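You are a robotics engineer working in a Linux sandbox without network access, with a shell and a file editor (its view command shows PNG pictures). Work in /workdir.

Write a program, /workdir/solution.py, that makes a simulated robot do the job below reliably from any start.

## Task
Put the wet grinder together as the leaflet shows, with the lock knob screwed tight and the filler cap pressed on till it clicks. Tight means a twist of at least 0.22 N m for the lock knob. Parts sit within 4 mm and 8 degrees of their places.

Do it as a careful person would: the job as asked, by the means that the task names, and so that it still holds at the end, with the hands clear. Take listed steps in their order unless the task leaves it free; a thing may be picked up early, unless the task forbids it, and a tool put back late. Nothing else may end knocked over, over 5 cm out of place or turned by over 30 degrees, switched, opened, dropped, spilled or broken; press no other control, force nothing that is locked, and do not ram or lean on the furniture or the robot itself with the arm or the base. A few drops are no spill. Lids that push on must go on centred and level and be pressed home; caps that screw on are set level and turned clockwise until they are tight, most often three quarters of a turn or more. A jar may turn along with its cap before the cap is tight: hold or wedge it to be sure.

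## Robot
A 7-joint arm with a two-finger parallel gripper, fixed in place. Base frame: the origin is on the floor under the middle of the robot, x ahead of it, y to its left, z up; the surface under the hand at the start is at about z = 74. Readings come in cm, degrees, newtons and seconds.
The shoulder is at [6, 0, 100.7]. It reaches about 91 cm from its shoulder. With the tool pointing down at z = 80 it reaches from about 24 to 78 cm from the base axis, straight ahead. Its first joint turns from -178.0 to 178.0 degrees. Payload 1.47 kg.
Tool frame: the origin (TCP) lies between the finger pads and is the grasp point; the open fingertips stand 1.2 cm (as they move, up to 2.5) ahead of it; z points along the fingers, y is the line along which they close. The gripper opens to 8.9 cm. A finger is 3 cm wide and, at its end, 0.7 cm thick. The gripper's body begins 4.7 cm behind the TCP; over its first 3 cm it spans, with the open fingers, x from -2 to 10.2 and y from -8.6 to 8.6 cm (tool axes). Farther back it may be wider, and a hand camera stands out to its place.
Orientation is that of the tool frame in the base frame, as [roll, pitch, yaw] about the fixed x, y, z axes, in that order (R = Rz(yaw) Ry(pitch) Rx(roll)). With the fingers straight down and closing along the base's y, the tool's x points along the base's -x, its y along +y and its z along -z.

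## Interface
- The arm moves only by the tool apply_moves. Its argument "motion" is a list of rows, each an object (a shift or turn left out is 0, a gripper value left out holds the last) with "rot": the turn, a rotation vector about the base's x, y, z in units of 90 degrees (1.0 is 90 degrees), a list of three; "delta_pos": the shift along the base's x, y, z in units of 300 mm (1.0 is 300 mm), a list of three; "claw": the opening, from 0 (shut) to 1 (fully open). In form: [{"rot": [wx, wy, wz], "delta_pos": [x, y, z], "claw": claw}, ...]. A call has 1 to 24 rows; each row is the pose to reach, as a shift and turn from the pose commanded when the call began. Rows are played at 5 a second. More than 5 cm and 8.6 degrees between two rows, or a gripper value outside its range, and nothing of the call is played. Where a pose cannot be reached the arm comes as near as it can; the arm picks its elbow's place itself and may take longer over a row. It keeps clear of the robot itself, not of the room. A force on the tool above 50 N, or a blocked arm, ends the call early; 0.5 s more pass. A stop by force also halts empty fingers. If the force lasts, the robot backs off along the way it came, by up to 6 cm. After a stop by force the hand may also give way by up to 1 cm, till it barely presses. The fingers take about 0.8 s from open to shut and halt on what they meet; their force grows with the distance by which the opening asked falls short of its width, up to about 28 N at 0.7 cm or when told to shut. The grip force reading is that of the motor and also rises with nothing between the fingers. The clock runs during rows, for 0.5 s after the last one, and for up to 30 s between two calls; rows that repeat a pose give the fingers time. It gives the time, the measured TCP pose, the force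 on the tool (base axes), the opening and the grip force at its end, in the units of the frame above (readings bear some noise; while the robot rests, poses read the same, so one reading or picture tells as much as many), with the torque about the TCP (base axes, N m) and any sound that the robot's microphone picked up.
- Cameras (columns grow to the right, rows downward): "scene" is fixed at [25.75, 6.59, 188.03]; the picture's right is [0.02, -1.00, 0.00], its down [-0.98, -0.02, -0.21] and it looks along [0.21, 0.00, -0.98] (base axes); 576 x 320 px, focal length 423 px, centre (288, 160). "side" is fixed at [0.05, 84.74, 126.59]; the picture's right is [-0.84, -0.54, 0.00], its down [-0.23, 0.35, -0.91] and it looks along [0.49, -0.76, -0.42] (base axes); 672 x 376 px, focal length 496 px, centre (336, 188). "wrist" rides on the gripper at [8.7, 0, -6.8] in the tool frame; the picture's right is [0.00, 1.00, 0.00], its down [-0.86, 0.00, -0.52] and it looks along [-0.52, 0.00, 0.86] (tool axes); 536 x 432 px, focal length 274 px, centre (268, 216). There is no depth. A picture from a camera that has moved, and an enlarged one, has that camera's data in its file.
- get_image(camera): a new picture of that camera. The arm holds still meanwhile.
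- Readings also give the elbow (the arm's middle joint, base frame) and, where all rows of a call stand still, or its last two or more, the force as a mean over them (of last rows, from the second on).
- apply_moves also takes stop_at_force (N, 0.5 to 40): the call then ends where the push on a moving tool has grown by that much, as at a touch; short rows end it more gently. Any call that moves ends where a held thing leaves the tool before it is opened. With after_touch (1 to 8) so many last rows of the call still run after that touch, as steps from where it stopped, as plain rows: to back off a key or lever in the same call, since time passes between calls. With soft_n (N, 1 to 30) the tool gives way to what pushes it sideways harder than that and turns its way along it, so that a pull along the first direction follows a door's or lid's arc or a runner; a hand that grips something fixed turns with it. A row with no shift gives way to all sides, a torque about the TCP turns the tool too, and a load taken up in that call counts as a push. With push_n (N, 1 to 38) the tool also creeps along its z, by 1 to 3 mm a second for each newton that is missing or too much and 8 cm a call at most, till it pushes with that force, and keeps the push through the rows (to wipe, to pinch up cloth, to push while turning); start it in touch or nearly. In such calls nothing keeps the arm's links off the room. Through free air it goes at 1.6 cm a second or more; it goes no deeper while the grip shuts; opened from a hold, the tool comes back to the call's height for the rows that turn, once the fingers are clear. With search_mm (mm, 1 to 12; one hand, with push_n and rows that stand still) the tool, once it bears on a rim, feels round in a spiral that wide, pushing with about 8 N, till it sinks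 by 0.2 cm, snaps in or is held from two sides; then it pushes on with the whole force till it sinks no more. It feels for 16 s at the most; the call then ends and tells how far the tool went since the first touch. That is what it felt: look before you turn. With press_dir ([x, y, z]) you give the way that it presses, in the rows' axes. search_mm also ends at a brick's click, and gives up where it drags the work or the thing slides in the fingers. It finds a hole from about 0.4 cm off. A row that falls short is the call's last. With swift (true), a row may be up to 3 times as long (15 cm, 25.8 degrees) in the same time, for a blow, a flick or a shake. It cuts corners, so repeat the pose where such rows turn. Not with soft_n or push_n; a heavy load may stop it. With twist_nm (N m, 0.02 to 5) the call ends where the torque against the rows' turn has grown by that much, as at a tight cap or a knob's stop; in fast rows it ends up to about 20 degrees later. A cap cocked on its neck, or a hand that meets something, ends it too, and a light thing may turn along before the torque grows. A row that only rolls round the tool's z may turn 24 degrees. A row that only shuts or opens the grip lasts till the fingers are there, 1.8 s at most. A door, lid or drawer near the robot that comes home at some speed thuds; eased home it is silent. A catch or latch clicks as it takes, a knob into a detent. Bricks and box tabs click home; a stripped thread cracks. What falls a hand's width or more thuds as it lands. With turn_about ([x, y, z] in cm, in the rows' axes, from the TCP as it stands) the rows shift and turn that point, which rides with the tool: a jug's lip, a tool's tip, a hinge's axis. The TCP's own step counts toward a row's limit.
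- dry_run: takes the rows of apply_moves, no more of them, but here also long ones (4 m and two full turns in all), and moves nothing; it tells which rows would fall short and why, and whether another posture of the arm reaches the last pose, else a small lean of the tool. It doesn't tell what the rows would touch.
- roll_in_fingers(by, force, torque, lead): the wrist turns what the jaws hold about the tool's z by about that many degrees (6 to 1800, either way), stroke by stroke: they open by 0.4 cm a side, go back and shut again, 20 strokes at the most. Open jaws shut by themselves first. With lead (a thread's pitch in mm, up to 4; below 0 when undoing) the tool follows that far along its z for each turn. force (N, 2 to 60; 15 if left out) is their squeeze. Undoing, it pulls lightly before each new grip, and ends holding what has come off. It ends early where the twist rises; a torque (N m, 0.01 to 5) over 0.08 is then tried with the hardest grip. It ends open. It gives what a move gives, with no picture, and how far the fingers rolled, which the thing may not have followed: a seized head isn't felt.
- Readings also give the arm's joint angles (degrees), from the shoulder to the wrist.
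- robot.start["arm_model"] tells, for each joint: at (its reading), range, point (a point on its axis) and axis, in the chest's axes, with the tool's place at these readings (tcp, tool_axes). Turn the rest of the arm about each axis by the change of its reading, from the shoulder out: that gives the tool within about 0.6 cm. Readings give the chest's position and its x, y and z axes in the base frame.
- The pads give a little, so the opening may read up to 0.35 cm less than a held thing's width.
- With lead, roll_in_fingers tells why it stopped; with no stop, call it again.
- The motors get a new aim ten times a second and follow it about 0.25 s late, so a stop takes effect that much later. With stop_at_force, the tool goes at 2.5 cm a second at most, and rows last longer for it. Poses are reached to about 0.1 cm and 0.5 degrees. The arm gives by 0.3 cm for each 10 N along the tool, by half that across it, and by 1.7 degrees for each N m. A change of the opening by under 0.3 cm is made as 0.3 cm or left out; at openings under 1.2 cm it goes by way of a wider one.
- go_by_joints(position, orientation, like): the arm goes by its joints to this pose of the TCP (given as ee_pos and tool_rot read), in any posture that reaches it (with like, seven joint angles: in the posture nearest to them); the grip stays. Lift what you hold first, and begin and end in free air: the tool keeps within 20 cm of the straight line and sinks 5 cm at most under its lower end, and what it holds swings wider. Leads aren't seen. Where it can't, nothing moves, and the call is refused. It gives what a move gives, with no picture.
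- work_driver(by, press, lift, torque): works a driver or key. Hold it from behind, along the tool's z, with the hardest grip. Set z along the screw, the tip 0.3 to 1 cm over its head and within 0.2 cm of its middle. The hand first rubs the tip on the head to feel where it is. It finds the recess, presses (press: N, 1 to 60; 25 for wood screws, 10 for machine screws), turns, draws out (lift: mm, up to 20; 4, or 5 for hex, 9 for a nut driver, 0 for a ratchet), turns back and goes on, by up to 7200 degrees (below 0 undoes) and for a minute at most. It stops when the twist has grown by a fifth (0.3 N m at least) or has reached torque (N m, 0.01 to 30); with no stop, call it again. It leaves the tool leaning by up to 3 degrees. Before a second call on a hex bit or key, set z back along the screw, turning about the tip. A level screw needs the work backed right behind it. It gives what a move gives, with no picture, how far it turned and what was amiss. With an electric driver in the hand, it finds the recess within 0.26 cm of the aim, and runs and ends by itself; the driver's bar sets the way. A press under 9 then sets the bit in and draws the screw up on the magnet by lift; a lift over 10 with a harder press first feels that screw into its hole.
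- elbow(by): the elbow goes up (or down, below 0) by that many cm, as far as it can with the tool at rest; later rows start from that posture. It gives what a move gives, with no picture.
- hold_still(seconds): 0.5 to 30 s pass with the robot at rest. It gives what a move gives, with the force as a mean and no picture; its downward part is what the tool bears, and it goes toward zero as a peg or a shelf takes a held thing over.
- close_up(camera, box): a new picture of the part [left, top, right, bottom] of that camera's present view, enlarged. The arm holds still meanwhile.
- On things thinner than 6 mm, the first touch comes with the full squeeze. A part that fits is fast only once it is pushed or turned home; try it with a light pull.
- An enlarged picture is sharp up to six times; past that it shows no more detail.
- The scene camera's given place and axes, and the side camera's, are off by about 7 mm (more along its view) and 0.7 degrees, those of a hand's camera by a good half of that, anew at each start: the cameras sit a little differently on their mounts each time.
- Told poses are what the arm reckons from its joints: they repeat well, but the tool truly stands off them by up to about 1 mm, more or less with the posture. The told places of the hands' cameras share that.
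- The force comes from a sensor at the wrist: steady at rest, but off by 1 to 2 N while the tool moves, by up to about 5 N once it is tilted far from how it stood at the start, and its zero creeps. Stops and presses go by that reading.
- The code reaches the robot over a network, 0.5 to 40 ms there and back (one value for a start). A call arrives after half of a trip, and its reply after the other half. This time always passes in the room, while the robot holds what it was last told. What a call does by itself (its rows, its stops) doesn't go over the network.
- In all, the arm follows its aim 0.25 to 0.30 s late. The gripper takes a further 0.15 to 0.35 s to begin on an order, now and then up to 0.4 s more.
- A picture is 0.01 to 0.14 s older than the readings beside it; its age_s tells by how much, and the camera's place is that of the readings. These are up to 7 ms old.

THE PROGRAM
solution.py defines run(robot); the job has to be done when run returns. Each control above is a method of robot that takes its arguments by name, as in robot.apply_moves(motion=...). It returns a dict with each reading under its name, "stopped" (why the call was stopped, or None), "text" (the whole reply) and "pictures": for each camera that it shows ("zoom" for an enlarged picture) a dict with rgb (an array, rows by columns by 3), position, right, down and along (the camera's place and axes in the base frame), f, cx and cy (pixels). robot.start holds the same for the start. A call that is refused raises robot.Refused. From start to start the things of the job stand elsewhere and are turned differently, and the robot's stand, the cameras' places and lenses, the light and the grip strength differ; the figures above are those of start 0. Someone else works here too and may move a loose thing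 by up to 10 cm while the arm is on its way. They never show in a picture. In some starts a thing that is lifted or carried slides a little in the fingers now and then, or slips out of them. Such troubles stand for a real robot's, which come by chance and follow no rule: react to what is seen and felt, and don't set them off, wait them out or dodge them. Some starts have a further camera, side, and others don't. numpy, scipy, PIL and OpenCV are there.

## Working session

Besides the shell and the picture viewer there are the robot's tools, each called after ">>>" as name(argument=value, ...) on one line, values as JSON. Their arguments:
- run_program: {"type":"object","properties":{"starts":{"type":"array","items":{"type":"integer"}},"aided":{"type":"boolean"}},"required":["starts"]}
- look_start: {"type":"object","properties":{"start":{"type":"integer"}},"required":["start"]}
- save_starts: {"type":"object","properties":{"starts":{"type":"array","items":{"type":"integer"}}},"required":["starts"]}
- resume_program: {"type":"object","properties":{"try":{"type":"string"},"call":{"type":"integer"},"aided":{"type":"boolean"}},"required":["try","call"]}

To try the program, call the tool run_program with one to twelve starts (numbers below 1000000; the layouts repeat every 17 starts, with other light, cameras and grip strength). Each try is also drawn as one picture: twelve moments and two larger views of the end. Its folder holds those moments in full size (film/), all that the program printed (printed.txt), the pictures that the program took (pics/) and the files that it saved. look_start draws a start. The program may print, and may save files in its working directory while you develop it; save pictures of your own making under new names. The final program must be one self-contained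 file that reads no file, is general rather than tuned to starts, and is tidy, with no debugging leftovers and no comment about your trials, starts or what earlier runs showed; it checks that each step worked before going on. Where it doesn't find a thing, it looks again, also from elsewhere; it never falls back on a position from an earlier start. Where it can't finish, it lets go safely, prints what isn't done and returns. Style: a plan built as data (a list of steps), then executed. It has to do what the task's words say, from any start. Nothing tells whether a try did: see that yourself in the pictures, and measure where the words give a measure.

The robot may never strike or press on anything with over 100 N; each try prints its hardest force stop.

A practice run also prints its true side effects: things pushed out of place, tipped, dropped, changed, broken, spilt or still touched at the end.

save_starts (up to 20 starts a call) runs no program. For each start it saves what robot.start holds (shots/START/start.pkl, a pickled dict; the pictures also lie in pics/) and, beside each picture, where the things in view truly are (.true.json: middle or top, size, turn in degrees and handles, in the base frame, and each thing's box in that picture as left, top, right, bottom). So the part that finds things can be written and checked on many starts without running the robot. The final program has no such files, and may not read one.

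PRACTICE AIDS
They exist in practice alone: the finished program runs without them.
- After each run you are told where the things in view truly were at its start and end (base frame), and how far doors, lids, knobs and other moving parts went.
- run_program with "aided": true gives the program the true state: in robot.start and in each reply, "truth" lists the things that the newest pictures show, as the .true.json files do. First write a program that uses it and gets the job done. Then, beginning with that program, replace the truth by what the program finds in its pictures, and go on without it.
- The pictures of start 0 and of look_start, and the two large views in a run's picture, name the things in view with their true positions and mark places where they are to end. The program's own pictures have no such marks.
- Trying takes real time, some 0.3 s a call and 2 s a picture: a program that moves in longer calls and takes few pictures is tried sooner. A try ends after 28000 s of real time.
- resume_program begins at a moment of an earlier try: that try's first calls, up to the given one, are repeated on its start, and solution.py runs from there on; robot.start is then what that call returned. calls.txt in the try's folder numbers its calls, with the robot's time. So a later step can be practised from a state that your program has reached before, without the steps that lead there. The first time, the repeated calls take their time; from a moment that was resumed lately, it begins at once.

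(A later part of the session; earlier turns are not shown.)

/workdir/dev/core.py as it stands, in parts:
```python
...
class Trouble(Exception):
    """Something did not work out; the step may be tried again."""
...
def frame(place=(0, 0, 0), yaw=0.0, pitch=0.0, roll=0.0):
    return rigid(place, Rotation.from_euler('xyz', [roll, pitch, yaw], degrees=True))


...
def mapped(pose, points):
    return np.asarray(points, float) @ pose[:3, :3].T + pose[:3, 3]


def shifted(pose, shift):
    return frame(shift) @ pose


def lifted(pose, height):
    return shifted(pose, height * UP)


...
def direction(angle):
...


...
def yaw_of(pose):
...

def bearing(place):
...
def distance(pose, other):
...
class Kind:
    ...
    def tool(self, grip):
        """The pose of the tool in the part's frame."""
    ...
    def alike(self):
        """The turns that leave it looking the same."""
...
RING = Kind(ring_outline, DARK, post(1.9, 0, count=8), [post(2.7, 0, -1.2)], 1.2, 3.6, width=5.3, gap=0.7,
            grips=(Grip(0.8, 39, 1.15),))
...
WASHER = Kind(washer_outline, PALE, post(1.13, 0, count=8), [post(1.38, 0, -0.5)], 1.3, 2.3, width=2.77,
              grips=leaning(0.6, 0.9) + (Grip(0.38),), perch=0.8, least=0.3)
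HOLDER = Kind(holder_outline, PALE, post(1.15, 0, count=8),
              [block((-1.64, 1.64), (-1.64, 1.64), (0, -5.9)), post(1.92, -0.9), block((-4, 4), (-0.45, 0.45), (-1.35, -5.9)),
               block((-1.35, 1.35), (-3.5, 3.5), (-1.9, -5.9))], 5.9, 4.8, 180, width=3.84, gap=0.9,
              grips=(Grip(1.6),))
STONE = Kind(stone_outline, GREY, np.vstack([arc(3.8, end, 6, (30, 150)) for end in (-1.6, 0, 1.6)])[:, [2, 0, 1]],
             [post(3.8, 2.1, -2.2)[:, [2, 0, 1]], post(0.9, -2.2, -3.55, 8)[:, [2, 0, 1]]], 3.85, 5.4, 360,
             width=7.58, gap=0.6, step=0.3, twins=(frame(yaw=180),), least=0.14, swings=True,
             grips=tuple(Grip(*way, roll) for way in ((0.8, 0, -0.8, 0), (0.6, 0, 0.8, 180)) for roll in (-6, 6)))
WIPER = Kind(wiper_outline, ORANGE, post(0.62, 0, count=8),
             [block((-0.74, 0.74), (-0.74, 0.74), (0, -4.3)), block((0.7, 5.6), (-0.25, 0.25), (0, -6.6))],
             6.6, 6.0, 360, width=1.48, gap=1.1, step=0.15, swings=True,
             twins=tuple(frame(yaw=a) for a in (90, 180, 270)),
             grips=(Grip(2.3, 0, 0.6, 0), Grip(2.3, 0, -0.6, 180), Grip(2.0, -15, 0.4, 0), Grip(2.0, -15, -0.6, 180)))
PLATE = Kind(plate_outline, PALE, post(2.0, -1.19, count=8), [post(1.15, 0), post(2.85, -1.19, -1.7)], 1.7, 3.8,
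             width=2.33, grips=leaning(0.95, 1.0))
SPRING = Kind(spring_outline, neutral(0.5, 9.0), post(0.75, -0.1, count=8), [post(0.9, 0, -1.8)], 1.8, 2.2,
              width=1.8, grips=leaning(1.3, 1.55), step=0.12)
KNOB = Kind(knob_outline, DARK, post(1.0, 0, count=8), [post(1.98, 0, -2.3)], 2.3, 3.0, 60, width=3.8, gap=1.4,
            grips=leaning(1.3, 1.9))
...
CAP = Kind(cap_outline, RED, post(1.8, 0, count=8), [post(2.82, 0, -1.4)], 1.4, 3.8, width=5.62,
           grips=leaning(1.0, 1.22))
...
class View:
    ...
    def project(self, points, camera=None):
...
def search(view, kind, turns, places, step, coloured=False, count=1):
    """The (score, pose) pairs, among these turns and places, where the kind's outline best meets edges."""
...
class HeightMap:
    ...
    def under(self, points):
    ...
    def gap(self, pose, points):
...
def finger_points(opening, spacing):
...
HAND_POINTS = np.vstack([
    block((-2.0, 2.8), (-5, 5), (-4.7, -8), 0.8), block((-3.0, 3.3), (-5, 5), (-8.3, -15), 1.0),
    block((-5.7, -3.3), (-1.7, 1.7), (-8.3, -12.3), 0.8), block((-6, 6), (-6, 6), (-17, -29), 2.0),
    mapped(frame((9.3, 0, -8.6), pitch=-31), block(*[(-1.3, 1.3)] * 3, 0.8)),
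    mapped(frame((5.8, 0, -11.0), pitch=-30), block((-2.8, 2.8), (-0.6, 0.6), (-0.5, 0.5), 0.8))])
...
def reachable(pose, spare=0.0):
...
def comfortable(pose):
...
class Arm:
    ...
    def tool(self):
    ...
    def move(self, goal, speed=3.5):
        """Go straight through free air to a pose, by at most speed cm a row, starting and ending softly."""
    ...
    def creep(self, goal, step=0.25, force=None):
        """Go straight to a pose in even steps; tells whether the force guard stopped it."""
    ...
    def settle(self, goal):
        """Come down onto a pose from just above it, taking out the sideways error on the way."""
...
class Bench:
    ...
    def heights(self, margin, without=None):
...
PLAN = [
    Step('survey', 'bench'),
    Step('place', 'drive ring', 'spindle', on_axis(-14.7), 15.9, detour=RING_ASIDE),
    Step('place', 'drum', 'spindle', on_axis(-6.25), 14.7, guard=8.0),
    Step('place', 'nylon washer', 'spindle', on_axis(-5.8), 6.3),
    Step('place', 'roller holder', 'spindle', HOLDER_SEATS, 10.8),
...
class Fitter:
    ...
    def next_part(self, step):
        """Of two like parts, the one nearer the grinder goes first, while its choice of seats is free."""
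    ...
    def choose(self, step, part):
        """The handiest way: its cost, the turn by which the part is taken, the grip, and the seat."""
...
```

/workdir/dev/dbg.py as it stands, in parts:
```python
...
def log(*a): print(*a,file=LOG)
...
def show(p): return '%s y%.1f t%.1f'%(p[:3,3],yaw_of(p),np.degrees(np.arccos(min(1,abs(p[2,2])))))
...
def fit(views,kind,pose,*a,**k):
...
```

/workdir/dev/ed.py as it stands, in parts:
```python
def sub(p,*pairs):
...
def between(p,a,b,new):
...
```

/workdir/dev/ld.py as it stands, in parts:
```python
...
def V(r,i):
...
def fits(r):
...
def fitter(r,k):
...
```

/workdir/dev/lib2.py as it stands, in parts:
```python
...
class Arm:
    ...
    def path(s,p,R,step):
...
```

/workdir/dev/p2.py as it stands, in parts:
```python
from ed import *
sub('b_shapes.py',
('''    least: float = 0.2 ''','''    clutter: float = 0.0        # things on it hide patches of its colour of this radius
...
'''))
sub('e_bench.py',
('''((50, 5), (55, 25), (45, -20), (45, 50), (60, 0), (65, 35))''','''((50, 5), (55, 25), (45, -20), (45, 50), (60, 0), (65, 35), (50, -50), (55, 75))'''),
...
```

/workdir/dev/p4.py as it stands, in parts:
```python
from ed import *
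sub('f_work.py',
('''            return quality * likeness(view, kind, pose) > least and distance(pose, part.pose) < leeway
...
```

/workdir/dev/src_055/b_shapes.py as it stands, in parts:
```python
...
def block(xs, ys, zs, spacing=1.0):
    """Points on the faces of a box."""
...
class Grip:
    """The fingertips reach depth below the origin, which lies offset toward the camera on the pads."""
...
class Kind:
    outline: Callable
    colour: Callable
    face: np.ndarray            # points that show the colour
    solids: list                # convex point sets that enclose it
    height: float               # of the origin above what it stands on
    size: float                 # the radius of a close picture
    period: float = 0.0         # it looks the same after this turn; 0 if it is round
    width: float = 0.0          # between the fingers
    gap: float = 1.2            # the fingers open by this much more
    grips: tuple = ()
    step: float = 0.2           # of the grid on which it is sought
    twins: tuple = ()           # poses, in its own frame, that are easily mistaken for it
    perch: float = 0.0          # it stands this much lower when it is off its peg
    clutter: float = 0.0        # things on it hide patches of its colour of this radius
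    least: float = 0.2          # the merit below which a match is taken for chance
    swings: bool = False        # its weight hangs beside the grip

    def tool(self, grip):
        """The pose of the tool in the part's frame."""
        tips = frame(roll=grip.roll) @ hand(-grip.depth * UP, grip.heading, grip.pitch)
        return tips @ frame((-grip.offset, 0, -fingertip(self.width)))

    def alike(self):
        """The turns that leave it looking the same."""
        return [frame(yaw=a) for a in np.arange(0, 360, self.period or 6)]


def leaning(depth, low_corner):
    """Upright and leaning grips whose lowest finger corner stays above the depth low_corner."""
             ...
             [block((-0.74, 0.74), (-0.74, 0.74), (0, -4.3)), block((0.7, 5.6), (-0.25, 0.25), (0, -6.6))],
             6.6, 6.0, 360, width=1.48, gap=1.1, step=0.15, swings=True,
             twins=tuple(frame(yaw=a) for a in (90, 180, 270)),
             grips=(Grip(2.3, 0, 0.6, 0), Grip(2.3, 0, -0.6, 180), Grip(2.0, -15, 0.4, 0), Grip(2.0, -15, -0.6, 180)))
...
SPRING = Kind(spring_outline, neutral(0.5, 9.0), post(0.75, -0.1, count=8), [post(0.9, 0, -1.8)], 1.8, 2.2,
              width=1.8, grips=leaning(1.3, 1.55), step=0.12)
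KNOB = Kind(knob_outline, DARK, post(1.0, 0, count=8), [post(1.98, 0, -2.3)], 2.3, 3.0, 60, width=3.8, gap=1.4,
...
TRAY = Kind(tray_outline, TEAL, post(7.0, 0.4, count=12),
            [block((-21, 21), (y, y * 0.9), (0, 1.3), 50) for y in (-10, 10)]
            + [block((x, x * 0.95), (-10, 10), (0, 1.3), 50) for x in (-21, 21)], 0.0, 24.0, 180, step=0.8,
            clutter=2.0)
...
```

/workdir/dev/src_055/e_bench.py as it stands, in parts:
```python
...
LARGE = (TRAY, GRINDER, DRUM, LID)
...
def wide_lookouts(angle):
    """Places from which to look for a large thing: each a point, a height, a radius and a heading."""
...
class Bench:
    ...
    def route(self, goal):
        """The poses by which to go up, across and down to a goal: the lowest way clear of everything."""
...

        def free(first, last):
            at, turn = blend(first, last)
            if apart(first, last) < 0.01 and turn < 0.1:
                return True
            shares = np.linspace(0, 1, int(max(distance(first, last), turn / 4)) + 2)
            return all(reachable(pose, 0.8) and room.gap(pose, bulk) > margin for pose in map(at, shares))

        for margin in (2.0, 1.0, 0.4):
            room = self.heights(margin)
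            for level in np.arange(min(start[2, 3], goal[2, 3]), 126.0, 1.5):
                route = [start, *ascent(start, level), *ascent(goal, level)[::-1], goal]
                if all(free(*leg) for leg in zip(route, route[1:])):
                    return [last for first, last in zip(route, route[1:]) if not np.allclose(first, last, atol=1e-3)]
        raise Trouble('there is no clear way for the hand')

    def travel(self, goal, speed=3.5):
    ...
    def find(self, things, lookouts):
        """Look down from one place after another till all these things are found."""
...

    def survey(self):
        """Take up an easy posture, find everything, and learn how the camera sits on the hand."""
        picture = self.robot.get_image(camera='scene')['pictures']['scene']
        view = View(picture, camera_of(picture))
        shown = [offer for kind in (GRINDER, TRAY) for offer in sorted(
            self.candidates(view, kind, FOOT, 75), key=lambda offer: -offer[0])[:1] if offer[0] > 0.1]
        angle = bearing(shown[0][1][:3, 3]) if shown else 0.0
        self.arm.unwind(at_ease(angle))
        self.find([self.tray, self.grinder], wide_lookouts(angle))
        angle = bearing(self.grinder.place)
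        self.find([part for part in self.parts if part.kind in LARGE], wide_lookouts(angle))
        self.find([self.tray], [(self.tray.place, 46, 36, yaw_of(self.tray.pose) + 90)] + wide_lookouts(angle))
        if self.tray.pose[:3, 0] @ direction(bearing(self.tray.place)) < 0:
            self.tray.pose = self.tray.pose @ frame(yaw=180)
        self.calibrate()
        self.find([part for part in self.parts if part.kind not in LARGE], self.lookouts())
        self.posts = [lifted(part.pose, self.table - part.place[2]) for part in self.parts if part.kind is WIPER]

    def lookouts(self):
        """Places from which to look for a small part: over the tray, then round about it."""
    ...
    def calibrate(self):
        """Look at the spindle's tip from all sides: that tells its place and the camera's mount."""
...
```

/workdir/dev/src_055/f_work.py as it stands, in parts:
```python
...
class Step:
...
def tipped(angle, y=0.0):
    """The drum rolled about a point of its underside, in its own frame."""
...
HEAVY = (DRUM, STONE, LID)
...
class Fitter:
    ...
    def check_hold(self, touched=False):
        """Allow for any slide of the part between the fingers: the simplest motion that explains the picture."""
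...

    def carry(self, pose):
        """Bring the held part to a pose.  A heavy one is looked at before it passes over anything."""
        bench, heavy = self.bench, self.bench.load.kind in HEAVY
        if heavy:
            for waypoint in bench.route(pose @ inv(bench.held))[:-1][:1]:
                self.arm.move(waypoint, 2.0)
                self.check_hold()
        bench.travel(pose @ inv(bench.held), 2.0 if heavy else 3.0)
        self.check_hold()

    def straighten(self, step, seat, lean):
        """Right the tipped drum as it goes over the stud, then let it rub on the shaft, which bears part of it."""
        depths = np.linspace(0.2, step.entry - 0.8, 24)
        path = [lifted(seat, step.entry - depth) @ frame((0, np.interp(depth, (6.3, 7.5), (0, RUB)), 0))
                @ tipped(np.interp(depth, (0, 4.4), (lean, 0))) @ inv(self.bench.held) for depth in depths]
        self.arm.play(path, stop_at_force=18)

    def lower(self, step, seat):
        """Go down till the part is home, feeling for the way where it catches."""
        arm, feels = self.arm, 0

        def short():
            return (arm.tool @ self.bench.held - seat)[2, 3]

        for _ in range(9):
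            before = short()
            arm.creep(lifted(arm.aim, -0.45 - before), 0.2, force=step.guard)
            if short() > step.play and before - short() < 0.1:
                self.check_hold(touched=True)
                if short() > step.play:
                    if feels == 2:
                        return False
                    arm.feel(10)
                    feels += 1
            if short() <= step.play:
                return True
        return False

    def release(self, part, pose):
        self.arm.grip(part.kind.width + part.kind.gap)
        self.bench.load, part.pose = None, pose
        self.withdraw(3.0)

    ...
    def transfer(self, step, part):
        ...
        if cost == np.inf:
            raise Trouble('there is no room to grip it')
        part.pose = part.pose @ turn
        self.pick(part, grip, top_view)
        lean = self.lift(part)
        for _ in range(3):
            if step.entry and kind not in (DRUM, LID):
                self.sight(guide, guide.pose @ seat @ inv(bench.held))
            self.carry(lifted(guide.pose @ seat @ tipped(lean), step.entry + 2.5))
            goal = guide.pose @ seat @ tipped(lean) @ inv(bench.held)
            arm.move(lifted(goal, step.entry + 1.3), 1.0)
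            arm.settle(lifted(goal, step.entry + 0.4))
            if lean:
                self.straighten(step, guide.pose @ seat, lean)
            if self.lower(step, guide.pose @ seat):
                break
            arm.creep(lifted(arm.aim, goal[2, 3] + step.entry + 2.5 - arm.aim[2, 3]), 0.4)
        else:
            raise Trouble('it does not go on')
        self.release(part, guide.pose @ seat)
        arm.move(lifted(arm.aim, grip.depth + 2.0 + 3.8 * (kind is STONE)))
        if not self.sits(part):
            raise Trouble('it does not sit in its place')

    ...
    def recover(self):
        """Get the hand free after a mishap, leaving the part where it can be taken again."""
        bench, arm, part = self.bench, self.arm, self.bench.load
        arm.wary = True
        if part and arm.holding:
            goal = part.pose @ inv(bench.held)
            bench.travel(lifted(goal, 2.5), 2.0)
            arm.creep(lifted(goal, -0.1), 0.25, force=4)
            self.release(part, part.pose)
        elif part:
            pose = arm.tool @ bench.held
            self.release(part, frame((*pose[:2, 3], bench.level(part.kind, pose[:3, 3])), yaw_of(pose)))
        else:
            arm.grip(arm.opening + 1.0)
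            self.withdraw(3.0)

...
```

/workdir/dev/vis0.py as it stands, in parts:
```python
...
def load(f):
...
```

View /workdir/dev/m1.png

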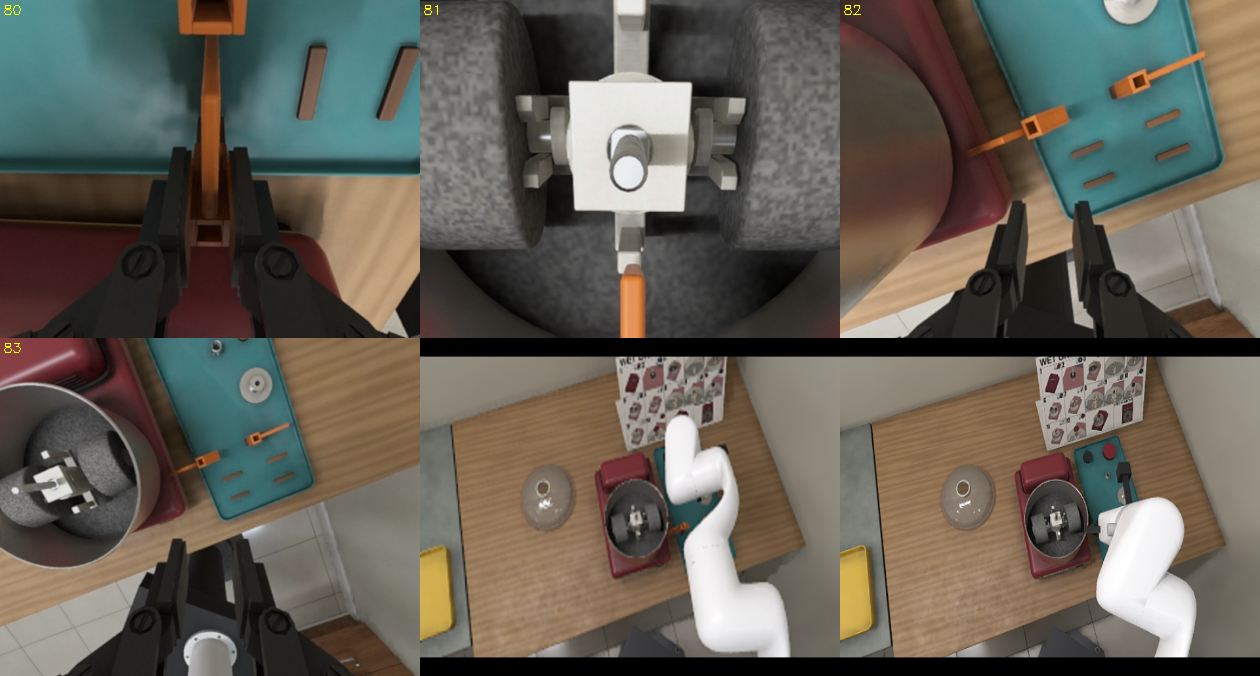

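```bash
cd /workdir/dev; cat > p5.py <<'EOF'
from ed import *
sub('b_shapes.py',
('''    swings: bool = False        # its weight hangs beside the grip
''','''    swings: bool = False        # its weight hangs beside the grip
    berth: float = 2.0          # the clearance with which it is carried
'''),
('step=0.15, swings=True,\n','step=0.15, swings=True, berth=4.0,\n'))
sub('e_bench.py',
('''        for margin in (2.0, 1.0, 0.4):
''','''        for margin in np.array([1, 0.5, 0.2]) * (self.load.kind if self.load else Kind).berth:
'''))
between('f_work.py','    def carry(self, pose):','    def straighten(','''    def carry(self, pose):
        """Bring the held part to a pose, looking at it before it passes over anything and at the end."""
        bench, speed = self.bench, 2.0 if self.bench.load.kind in HEAVY else 3.0
        for waypoint in bench.route(pose @ inv(bench.held))[:-1][:1]:
            self.arm.move(waypoint, speed)
            self.check_hold()
        bench.travel(pose @ inv(bench.held), speed)
        self.check_hold()

''')
sub('f_work.py',
('''    def release(self, part, pose):
''','''    def insert(self, step, seat, lean=0.0):
        """Carry the held part over a seat and lower it; if it does not go home, draw it up again."""
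        arm, over = self.arm, lifted(seat @ tipped(lean), step.entry)
        self.carry(lifted(over, 2.5))
        over = over @ inv(self.bench.held)
        arm.move(lifted(over, 1.3), 1.0)
        arm.settle(lifted(over, 0.4))
        if lean:
            self.straighten(step, seat, lean)
        home = self.lower(step, seat)
        if not home:
            arm.creep(lifted(arm.aim, 2.5 + (over - arm.aim)[2, 3]), 0.4)
        return home

    def release(self, part, pose):
'''),
('''            self.carry(lifted(guide.pose @ seat @ tipped(lean), step.entry + 2.5))
            goal = guide.pose @ seat @ tipped(lean) @ inv(bench.held)
            arm.move(lifted(goal, step.entry + 1.3), 1.0)
            arm.settle(lifted(goal, step.entry + 0.4))
            if lean:
                self.straighten(step, guide.pose @ seat, lean)
            if self.lower(step, guide.pose @ seat):
                break
            arm.creep(lifted(arm.aim, goal[2, 3] + step.entry + 2.5 - arm.aim[2, 3]), 0.4)
''','''            if self.insert(step, guide.pose @ seat, lean):
                break
'''),
('''            goal = part.pose @ inv(bench.held)
            bench.travel(lifted(goal, 2.5), 2.0)
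            arm.creep(lifted(goal, -0.1), 0.25, force=4)
            self.release(part, part.pose)
''','''            self.check_hold(touched=True)
            if self.insert(Step('place', part.name, entry=3.0), part.pose):
                self.release(part, part.pose)
'''))
EOF
python p5.py; cat > x_back.py <<'EOF'
_i0=Fitter.insert; DONE=set()
def _ins(self,step,seat,lean=0.0):
    if step.guide and step.entry and step.part not in DONE and step.part!='drum':
        DONE.add(step.part); self.carry(lifted(seat,step.entry+2.5)); raise Trouble('injected')
    return _i0(self,step,seat,lean)
Fitter.insert=_ins
EOF
python build.py dbg.py x_back.py; python -c "import core"
```

```text
(no output)
```

>>> run_program(starts=[101,98])

```text
start 101: the program ran to its end; ended at 1269 s after 692 calls; force stops 0; side effects: none; picture: runs/056_start101/film.png
truly, at the start (base frame, cm): wet grinder middle [42.3, 36.4, 85.6], turned -48.0 degrees; drive ring middle [61.5, 28.3, 75.0], turned -45.0 degrees; grinder drum middle [17.4, 45.6, 79.4], turned -44.0 degrees; nylon washer middle [69.7, 20.2, 75.4], turned -45.0 degrees; roller holder middle [56.2, 20.9, 77.3], turned -45.0 degrees; roller stone middle [44.8, 11.0, 78.2], turned -45.0 degrees; batter wiper middle [50.0, 15.8, 77.7], turned -135.0 degrees; roller stone middle [51.4, 4.5, 78.2], turned -45.0 degrees; batter wiper middle [55.7, 10.1, 77.7], turned -135.0 degrees; pressure plate middle [63.1, 14.7, 75.2], turned -45.0 degrees; steel spring middle [65.6, 23.5, 75.3], turned -45.0 degrees; drum lid middle [33.1, 69.0, 77.9], turned -23.0 degrees; lock knob middle [67.2, 33.2, 75.5], turned -45.0 degrees; filler cap middle [73.7, 26.3, 75.1], turned -45.0 degrees; teal tray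 middle [59.0, 18.0, 76.7], turned -45.0 degrees
truly, at the end (base frame, cm): wet grinder middle [42.3, 36.4, 85.6], turned -48.0 degrees; grinder drum middle [38.7, 33.1, 88.1], turned -60.0 degrees; roller holder middle [38.7, 33.1, 89.4], turned -45.0 degrees; roller stone middle [42.3, 29.5, 88.3], turned -45.0 degrees; batter wiper middle [42.9, 37.3, 88.1], turned -45.0 degrees; roller stone middle [35.1, 36.7, 88.3], turned 135.0 degrees; batter wiper middle [34.4, 28.9, 88.1], turned 135.0 degrees; pressure plate middle [38.7, 33.1, 93.2], turned -11.0 degrees; steel spring middle [63.0, 31.4, 75.3], turned -40.0 degrees; drum lid middle [33.1, 69.0, 77.9], turned -23.0 degrees; lock knob middle [67.1, 33.3, 75.5], turned -45.0 degrees; filler cap middle [73.6, 26.3, 75.1], turned -45.0 degrees
place drive ring: injected
place nylon washer: injected
place roller holder: injected
place first stone: injected
place second stone: injected
place first wiper: injected
place second wiper: injected
place pressure plate: injected
place spring: there is no room to grip it
place spring: there is no room to grip it
place spring: there is no room to grip it
place spring: there is no room to grip it
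place spring: there is no room to grip it
Giving up: could not place the spring.  Not done: place spring, place lock knob, tighten lock knob, place lid, place filler cap, press filler cap

start 98: the program ran to its end; ended at 1735 s after 948 calls; force stops 0; side effects: none; picture: runs/056_start98/film.png
truly, at the start (base frame, cm): wet grinder middle [60.4, 2.2, 85.6], turned -87.0 degrees; drive ring middle [68.5, -19.1, 75.0], turned -92.0 degrees; grinder drum middle [49.9, 28.8, 79.4], turned -83.0 degrees; nylon washer middle [68.1, -30.6, 75.4], turned -92.0 degrees; roller holder middle [59.5, -20.2, 77.3], turned -92.0 degrees; roller stone middle [44.5, -18.5, 78.2], turned -92.0 degrees; batter wiper middle [51.5, -19.1, 77.7], turned 178.0 degrees; roller stone middle [44.1, -27.8, 78.2], turned -92.0 degrees; batter wiper middle [51.2, -27.1, 77.7], turned 178.0 degrees; pressure plate middle [59.6, -29.5, 75.2], turned -92.0 degrees; steel spring middle [67.8, -25.4, 75.3], turned -92.0 degrees; drum lid middle [74.6, 28.2, 77.9], turned -92.0 degrees; lock knob middle [76.0, -19.9, 75.5], turned -92.0 degrees; filler cap middle [75.3, -29.4, 75.1], turned -92.0 degrees; teal tray middle [59.3, -24.2, 76.7], turned -92.0 degrees
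truly, at the end (base frame, cm): wet grinder middle [60.4, 2.2, 85.6], turned -87.0 degrees; grinder drum middle [55.5, 2.0, 88.1], turned -106.0 degrees; roller holder middle [55.5, 2.0, 89.4], turned -88.0 degrees; roller stone middle [55.2, 7.1, 88.3], turned 94.0 degrees; batter wiper middle [61.5, 2.1, 88.1], turned -88.0 degrees; roller stone middle [55.8, -3.1, 88.3], turned -86.0 degrees; batter wiper middle [49.5, 1.7, 88.1], turned 92.0 degrees; pressure plate middle [55.4, 2.0, 93.2], turned -69.0 degrees; drum lid middle [55.5, 1.9, 96.6], turned -113.0 degrees; filler cap middle [55.5, 1.9, 100.1], turned -54.0 degrees
place drive ring: injected
place nylon washer: injected
place roller holder: injected
place first stone: injected
place second stone: injected
place first wiper: injected
place second wiper: injected
place pressure plate: injected
place spring: injected
place lock knob: injected
place lid: injected
place filler cap: injected
```

```bash
cd /workdir/dev; ./lg.sh 56:101 "STEP 10" "> recover" 1 | grep -v "^ fit.*q0.[0-4]" | cut -c1-150 | tail -12; cat > t28.py <<'EOF'
from ld import *
f=fitter('56:101',10); b=f.bench; part=f.things['spring']; part.pose=frame((63.0,31.4,76.2)); step=PLAN[11]; kind=part.kind
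print(mapped(inv(b.tray.pose),part.place),mapped(inv(b.grinder.pose),part.place))
tight=b.heights(0.15,part); fingers=np.vstack([finger_points(kind.width+m,0.35) for m in (0.5,kind.gap)])
for g in kind.grips:
    print(g)
    print(' '.join('%d:%s%s%s'%(yaw_of(t),'' if comfortable(T) and reachable(lifted(T,g.depth+3.5)) else 'R','' if tight.gap(T,fingers)>0.05 else 'F','' if tight.gap(T,HAND_POINTS)>0.3 else 'H') for t in kind.alike()[::2] for T in [part.pose@t@kind.tool(g)]))
EOF
python t28.py
```

```text
> transfer spring spring
> locate spring
 1210.7 4 [38.56,33.07,102.78] [180.0,-0.1,47.6] F [0.3,0.1,0.0] M [-0.01,0.05,0.0] w 3.57 0.0 
 1213.4 11 [44.41,12.47,102.78] [-179.9,-17.8,52.3] F [0.4,0.0,0.1] M [0.0,0.08,0.01] w 3.57 0.2 
 1215.8 9 [44.45,12.47,86.3] [-179.9,-17.8,52.3] F [-0.1,0.4,-0.2] M [-0.04,0.0,-0.01] w 3.57 0.0 
> find
 1220.6 20 [53.74,21.52,100.07] [179.9,-17.8,-45.0] F [-0.2,0.2,-0.2] M [-0.04,-0.02,-0.01] w 3.57 0.0 
 1226.5 21 [59.69,26.0,86.28] [180.0,-18.0,58.8] F [0.0,-0.1,-0.4] M [0.03,0.0,0.01] w 3.57 0.1 
> choose spring spring
 chose inf 0.0 Grip(depth=1.3,pitch=0.0,offset=0.0,heading=0.0,roll=0.0) -174.0
! transfer there is no room to grip it lk 0.69
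> recover
[13.52  6.83  2.2 ] [ 17.16 -17.4    2.21]
Grip(depth=1.3, pitch=0.0, offset=0.0, heading=0.0, roll=0.0)
0:RF 12:RF 24:RF 36:RF 48:RF 59:F 72:F 84:F 96:F 108:F 120:F 132:F 144:F 156:F 168:F -180:F -168:F -156:F -144:F -132:F -120:F -108:F -96:F -84:F -72:FH -59:FH -48:FH -36:FH -24:FH -12:FH
Grip(depth=1.3, pitch=-10, offset=np.float64(-0.8), heading=0.0, roll=0.0)
0:RF 12:RF 24:RF 36:RF 48:RF 59:F 72:F 84:F 96:F 108:F 120:F 132:F 144:F 156:F 168:F -180:F -168:F -156:F -144:F -132:F -120:F -108:F -96:F -84:F -72:FH -59:FH -48:FH -36:FH -24:FH -12:FH
Grip(depth=np.float64(1.2934848925057485), pitch=-20, offset=np.float64(-0.8), heading=0.0, roll=0.0)
0:RF 12:RF 24:RF 36:RF 48:RF 59:RF 72:RFH 84:FH 96:FH 108:FH 120:FH 132:FH 144:FH 156:FH 168:FH -180:FH -168:FH -156:F -144:F -132:F -120:F -108:F -96:F -84:F -72:F -59:F -48:F -36:F -24:RF -12:R
Grip(depth=np.float64(1.175), pitch=-30, offset=np.float64(-0.8), heading=0.0, roll=0.0)
0:R 12:RFH 24:RFH 36:RFH 48:RFH 59:RFH 72:RFH 84:RFH 96:RFH 108:FH 120:FH 132:FH 144:FH 156:FH 168:FH -180:FH -168:FH -156:FH -144:FH -132:F -120:F -108:F -96:F -84:F -72:F -59:F -48:F -36:RF -24:RF -12:RF
Grip(depth=1.3, pitch=15, offset=np.float64(0.8), heading=0.0, roll=0.0)
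0:RFH 12:RFH 24:RF 36:RF 48:RF 59:RF 72:RF 84:F 96:F 108:F 120:F 132:F 144:F 156:F 168:F -180:RF -168:RFH -156:RFH -144:RFH -132:RFH -120:RFH -108:FH -96:FH -84:FH -72:FH -59:FH -48:FH -36:FH -24:FH -12:RFH
```

```bash
cd /workdir/dev; cat > t29.py <<'EOF'
from ld import *
import collections,time
rng=np.random.default_rng(1); R={RING:2.7,WASHER:1.4,HOLDER:4,STONE:4,WIPER:3,PLATE:2.85,SPRING:0.9,KNOB:2,CAP:2.8}
res=collections.defaultdict(list); N=int(sys.argv[1])
for r in ('55:97','55:98','55:99','55:104','55:106','55:107'):
  for k,step in enumerate(PLAN[1:]):
    if step.action!='place' or k not in [int(x) for x in sys.argv[2].split(',')]: continue
    f=fitter(r,k); b=f.bench; part=f.next_part(step); p0=part.pose; room=b.heights(0.8,part); n=0
    pts=np.vstack(part.kind.solids)
    for _ in range(400):
        d=rng.uniform(3,10)*direction(rng.uniform(0,360)); p=shifted(p0,d)@frame(yaw=rng.uniform(-15,15))
        P=mapped(p,pts); h=room.under(np.vstack([P,p[:3,3]]))
        if h.max()>74.5 or h.min()<74.3: continue
        part.pose=p; c=f.choose(step,part)[0]
        if step.detour and c>1.5: c=f.choose(step.detour,part)[0]
        res[step.part].append(c); n+=1
        if n==N: break
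for k,c in res.items(): c=np.array(c); print('%-15s n%d inf %.2f cramped %.2f'%(k,len(c),np.isinf(c).mean(),((c>3)&np.isfinite(c)).mean()))
EOF
(time python t29.py 10 0,2,3,5,6) > o1.txt 2>&1 & python t29.py 10 9,10,11,14; wait; cat o1.txt
```

```text
pressure plate  n60 inf 0.00 cramped 0.00
spring          n60 inf 0.02 cramped 0.03
lock knob       n60 inf 0.00 cramped 0.03
filler cap      n60 inf 0.00 cramped 0.05
drive ring      n4 inf 0.00 cramped 0.00
nylon washer    n60 inf 0.00 cramped 0.02
roller holder   n60 inf 0.00 cramped 0.00
second stone    n57 inf 0.44 cramped 0.56

real	0m17.461s
user	0m16.876s
sys	0m0.317s
```

```bash
cd /workdir/dev; cat > t30.py <<'EOF'
from ld import *
import re
for d in sorted(glob.glob('/workdir/runs/04[89]_*')+glob.glob('/workdir/runs/05[0-6]_*')):
    if os.path.exists(d+'/base.txt'): continue
    t=open(d+'/log.txt').read(); r='%d:%s'%(int(d.split('/')[-1][:3]),d.split('start')[1])
    for sec in t.split('STEP ')[1:]:
        k=int(sec.split()[0]); step=PLAN[k+1]
        if step.action!='place' or 'slipped' in sec or 'injected' in sec: continue
        if not re.search('> find|not where|not close|met some',sec): continue
        f=fitter(r,k); b=f.bench; part=f.next_part(step)
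        m=re.findall(r'fit \w+ \[\d+, \d+\] \[([^\]]*)\] y(-?[\d.]+)',sec)
        if not m: print(r,step.part,'never picked'); continue
        m=m[-2] if k==0 and len(m)>1 and float(m[-1][0].split()[2])>80 else m[-1]
        p=frame([float(x) for x in m[0].split()],float(m[1])); P=mapped(p,np.vstack(part.kind.solids))
        cl=next((c for c in np.arange(0.1,6,0.2) if b.heights(c,part).under(P).max()>74.5),6)
        print(r,step.part,'from',mapped(inv(b.tray.pose),part.place).round(1),'to',mapped(inv(b.tray.pose),p[:3,3]).round(1),'d%.1f'%distance(p,part.pose),'clear %.1f'%cl)
EOF
python t30.py
```

```text
Traceback (most recent call last):
  File "/workdir/dev/t30.py", line 10, in <module>
    f=fitter(r,k); b=f.bench; part=f.next_part(step)
                                   ~~~~~~~~~~~^^^^^^
  File "/workdir/dev/core.py", line 1077, in next_part
    twin = min((other for other in self.bench.parts if other.kind is part.kind and not other.seated),
ValueError: min() iterable argument is empty
```

```bash
cd /workdir/dev; sed -i "s/k=int(sec.split()\[0\]); step=PLAN\[k+1\]/k=int(sec.split()[0]); step=next(s for s in PLAN if sec.split(' robot')[0].split(' ',1)[1]==s.action+' '+s.part)/" t30.py; python t30.py
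```

```text
48:25 lid from [12.8 55.8  7.8] to [17.8 50.5  7.8] d7.3 clear 3.7
48:31 lock knob from [16.4  5.1  2.6] to [16.3  5.2  2.6] d0.1 clear 1.7
49:28 drive ring from [8.6 5.7 1.6] to [8.6 5.8 1.6] d0.1 clear 0.5
49:40 first stone from [-15.1   4.6   4.2] to [-15.1  -4.8   4.2] d9.4 clear 0.1
49:40 second stone from [-31.3  -4.5   3.9] to [-29.5  -5.6   4. ] d2.1 clear 4.9
50:57 drum from [-9.3 56.6  8.4] to [-2.8 62.3  8.4] d8.7 clear 1.1
50:64 second stone never picked
51:70 lid from [16.  55.2  7.8] to [21.3 50.5  7.9] d7.1 clear 5.9
52:76 lock knob from [16.1  4.8  2.7] to [8.8 1.1 2.6] d8.2 clear 4.5
52:81 drum from [-11.5  53.2   8.4] to [-8.3 60.1  8.4] d7.6 clear 1.7
52:84 pressure plate from [ 1.  -4.8  2.1] to [1.1 3.3 2.2] d8.1 clear 2.9
53:85 lock knob from [16.   4.9  2.7] to [8.5 3.4 2.7] d7.6 clear 3.7
53:86 pressure plate from [ 0.5 -4.9  2.1] to [-7.2 -4.8  2.1] d7.7 clear 0.7
53:88 pressure plate from [ 0.6 -4.9  2.1] to [3.6 3.3 2.1] d8.7 clear 2.9
53:90 lock knob from [16.2  5.5  2.7] to [7.8 4.3 2.7] d8.5 clear 2.7
55:101 first wiper from [-6.8  7.3  7. ] to [-6.8  7.3  7. ] d0.0 clear 1.1
55:106 spring from [ 7.7 -0.5  2.2] to [7.7 4.7 2.2] d5.2 clear 3.5
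56:101 spring never picked
```

```bash
cd /workdir/dev; cat > p6.py <<'EOF'
from ed import *
sub('b_shapes.py',
('width=1.8, grips=leaning(1.3, 1.55), step=0.12)','width=1.8, gap=0.9, grips=leaning(1.3, 1.55) + (Grip(0.75),), step=0.12)'),
('''[block((-21, 21), (y, y * 0.9), (0, 1.3), 50) for y in (-10, 10)]
            + [block((x, x * 0.95), (-10, 10), (0, 1.3), 50) for x in (-21, 21)]''',
'''[block((-21, 21), (y, y * 0.94), (0, 1.3), 50) for y in (-10, 10)]
            + [block((x, x * 0.97), (-10, 10), (0, 1.3), 50) for x in (-21, 21)]'''))
between('e_bench.py','        self.find([self.tray, self.grinder], wide_lookouts(angle))','        self.posts = ','''        self.find([self.grinder], wide_lookouts(angle))
        angle = bearing(self.grinder.place)
        self.find_tray(wide_lookouts(angle - 20))
        self.find([part for part in self.parts if part.kind in LARGE], wide_lookouts(angle))
        self.calibrate()
        self.find_tray([(self.tray.place, 46, 36, yaw_of(self.tray.pose) + 90)] + wide_lookouts(angle - 20))
        self.find([part for part in self.parts if part.kind not in LARGE], self.lookouts())
''')
sub('e_bench.py',('''    def survey(self):
''','''    def find_tray(self, lookouts):
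        """The tray's x is made to point away from the robot, toward the leaflet."""
        self.find([self.tray], lookouts)
        if self.tray.pose[:3, 0] @ direction(bearing(self.tray.place)) < 0:
            self.tray.pose = self.tray.pose @ frame(yaw=180)

    def survey(self):
'''))
EOF
python p6.py; python build.py dbg.py; python t28.py | cut -c1-260 | tail -2; python t29.py 20 10; python - <<'EOF'
from ld import *
b=fitter('55:99',0).bench; F=fits('55:99'); i=[x for x in F if x[0]=='KNOB'][0][1][0]; v=V('55:99',i)
p,q,_=fit([v],TRAY,b.tray.pose,(1,1,0.01,0,0,3),0.8); print(show(p),show(b.tray.pose),q)
xs,ys=np.meshgrid(np.arange(12,22.5,0.02),np.arange(-11,-3,0.02),indexing='ij')
im=cv2.remap(v.rgb,v.project(mapped(p,np.stack([xs,ys,0*xs+1.2],-1))).astype(np.float32),None,cv2.INTER_CUBIC)[:,:,::-1].clip(0,255).astype(np.uint8).copy()
for y in (-10,-9.4): im[::6,int((y+11)/0.02)]=(0,255,0)
for x in (21,20.37): im[int((x-12)/0.02),::6]=(0,255,0)
cv2.imwrite('m1.png',im)
EOF
```

```text
Grip(depth=0.75, pitch=0.0, offset=0.0, heading=0.0, roll=0.0)
0:R 12:R 24:R 36:R 48:R 59:F 72:F 84:F 96:F 108:F 120:F 132:F 144:F 156:F 168:F -180: -168: -156: -144: -132: -120:F -108:F -96:F -84:F -72:FH -59:FH -48:FH -36:FH -24:FH -12:FH
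spring          n120 inf 0.00 cramped 0.02
[48.94 27.4  74.  ] y46.2 t0.0 [49.   27.22 74.  ] y46.6 t0.0 0.8392857142857143
```

View /workdir/dev/m1.png

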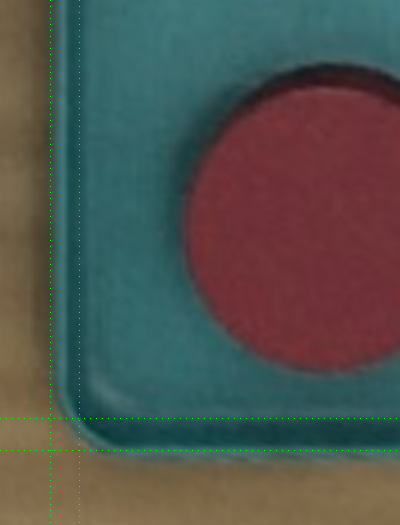

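```bash
cd /workdir/dev; python build.py dbg.py; wc -l /workdir/solution.py; cat src/g_run.py
```

```text
1503 /workdir/solution.py


def run(robot):
    fitter, undone = Fitter(robot), list(PLAN)
    try:
        while undone:
            fitter.carry_out(undone[0])
            undone.pop(0)
    except Trouble as trouble:
        print(f'Giving up: {trouble}.  Not done: ' + ', '.join(f'{step.action} {step.part}' for step in undone))
    try:
        fitter.stand_clear()
    except Trouble as trouble:
        print(f'The hand could not be drawn back: {trouble}')
```

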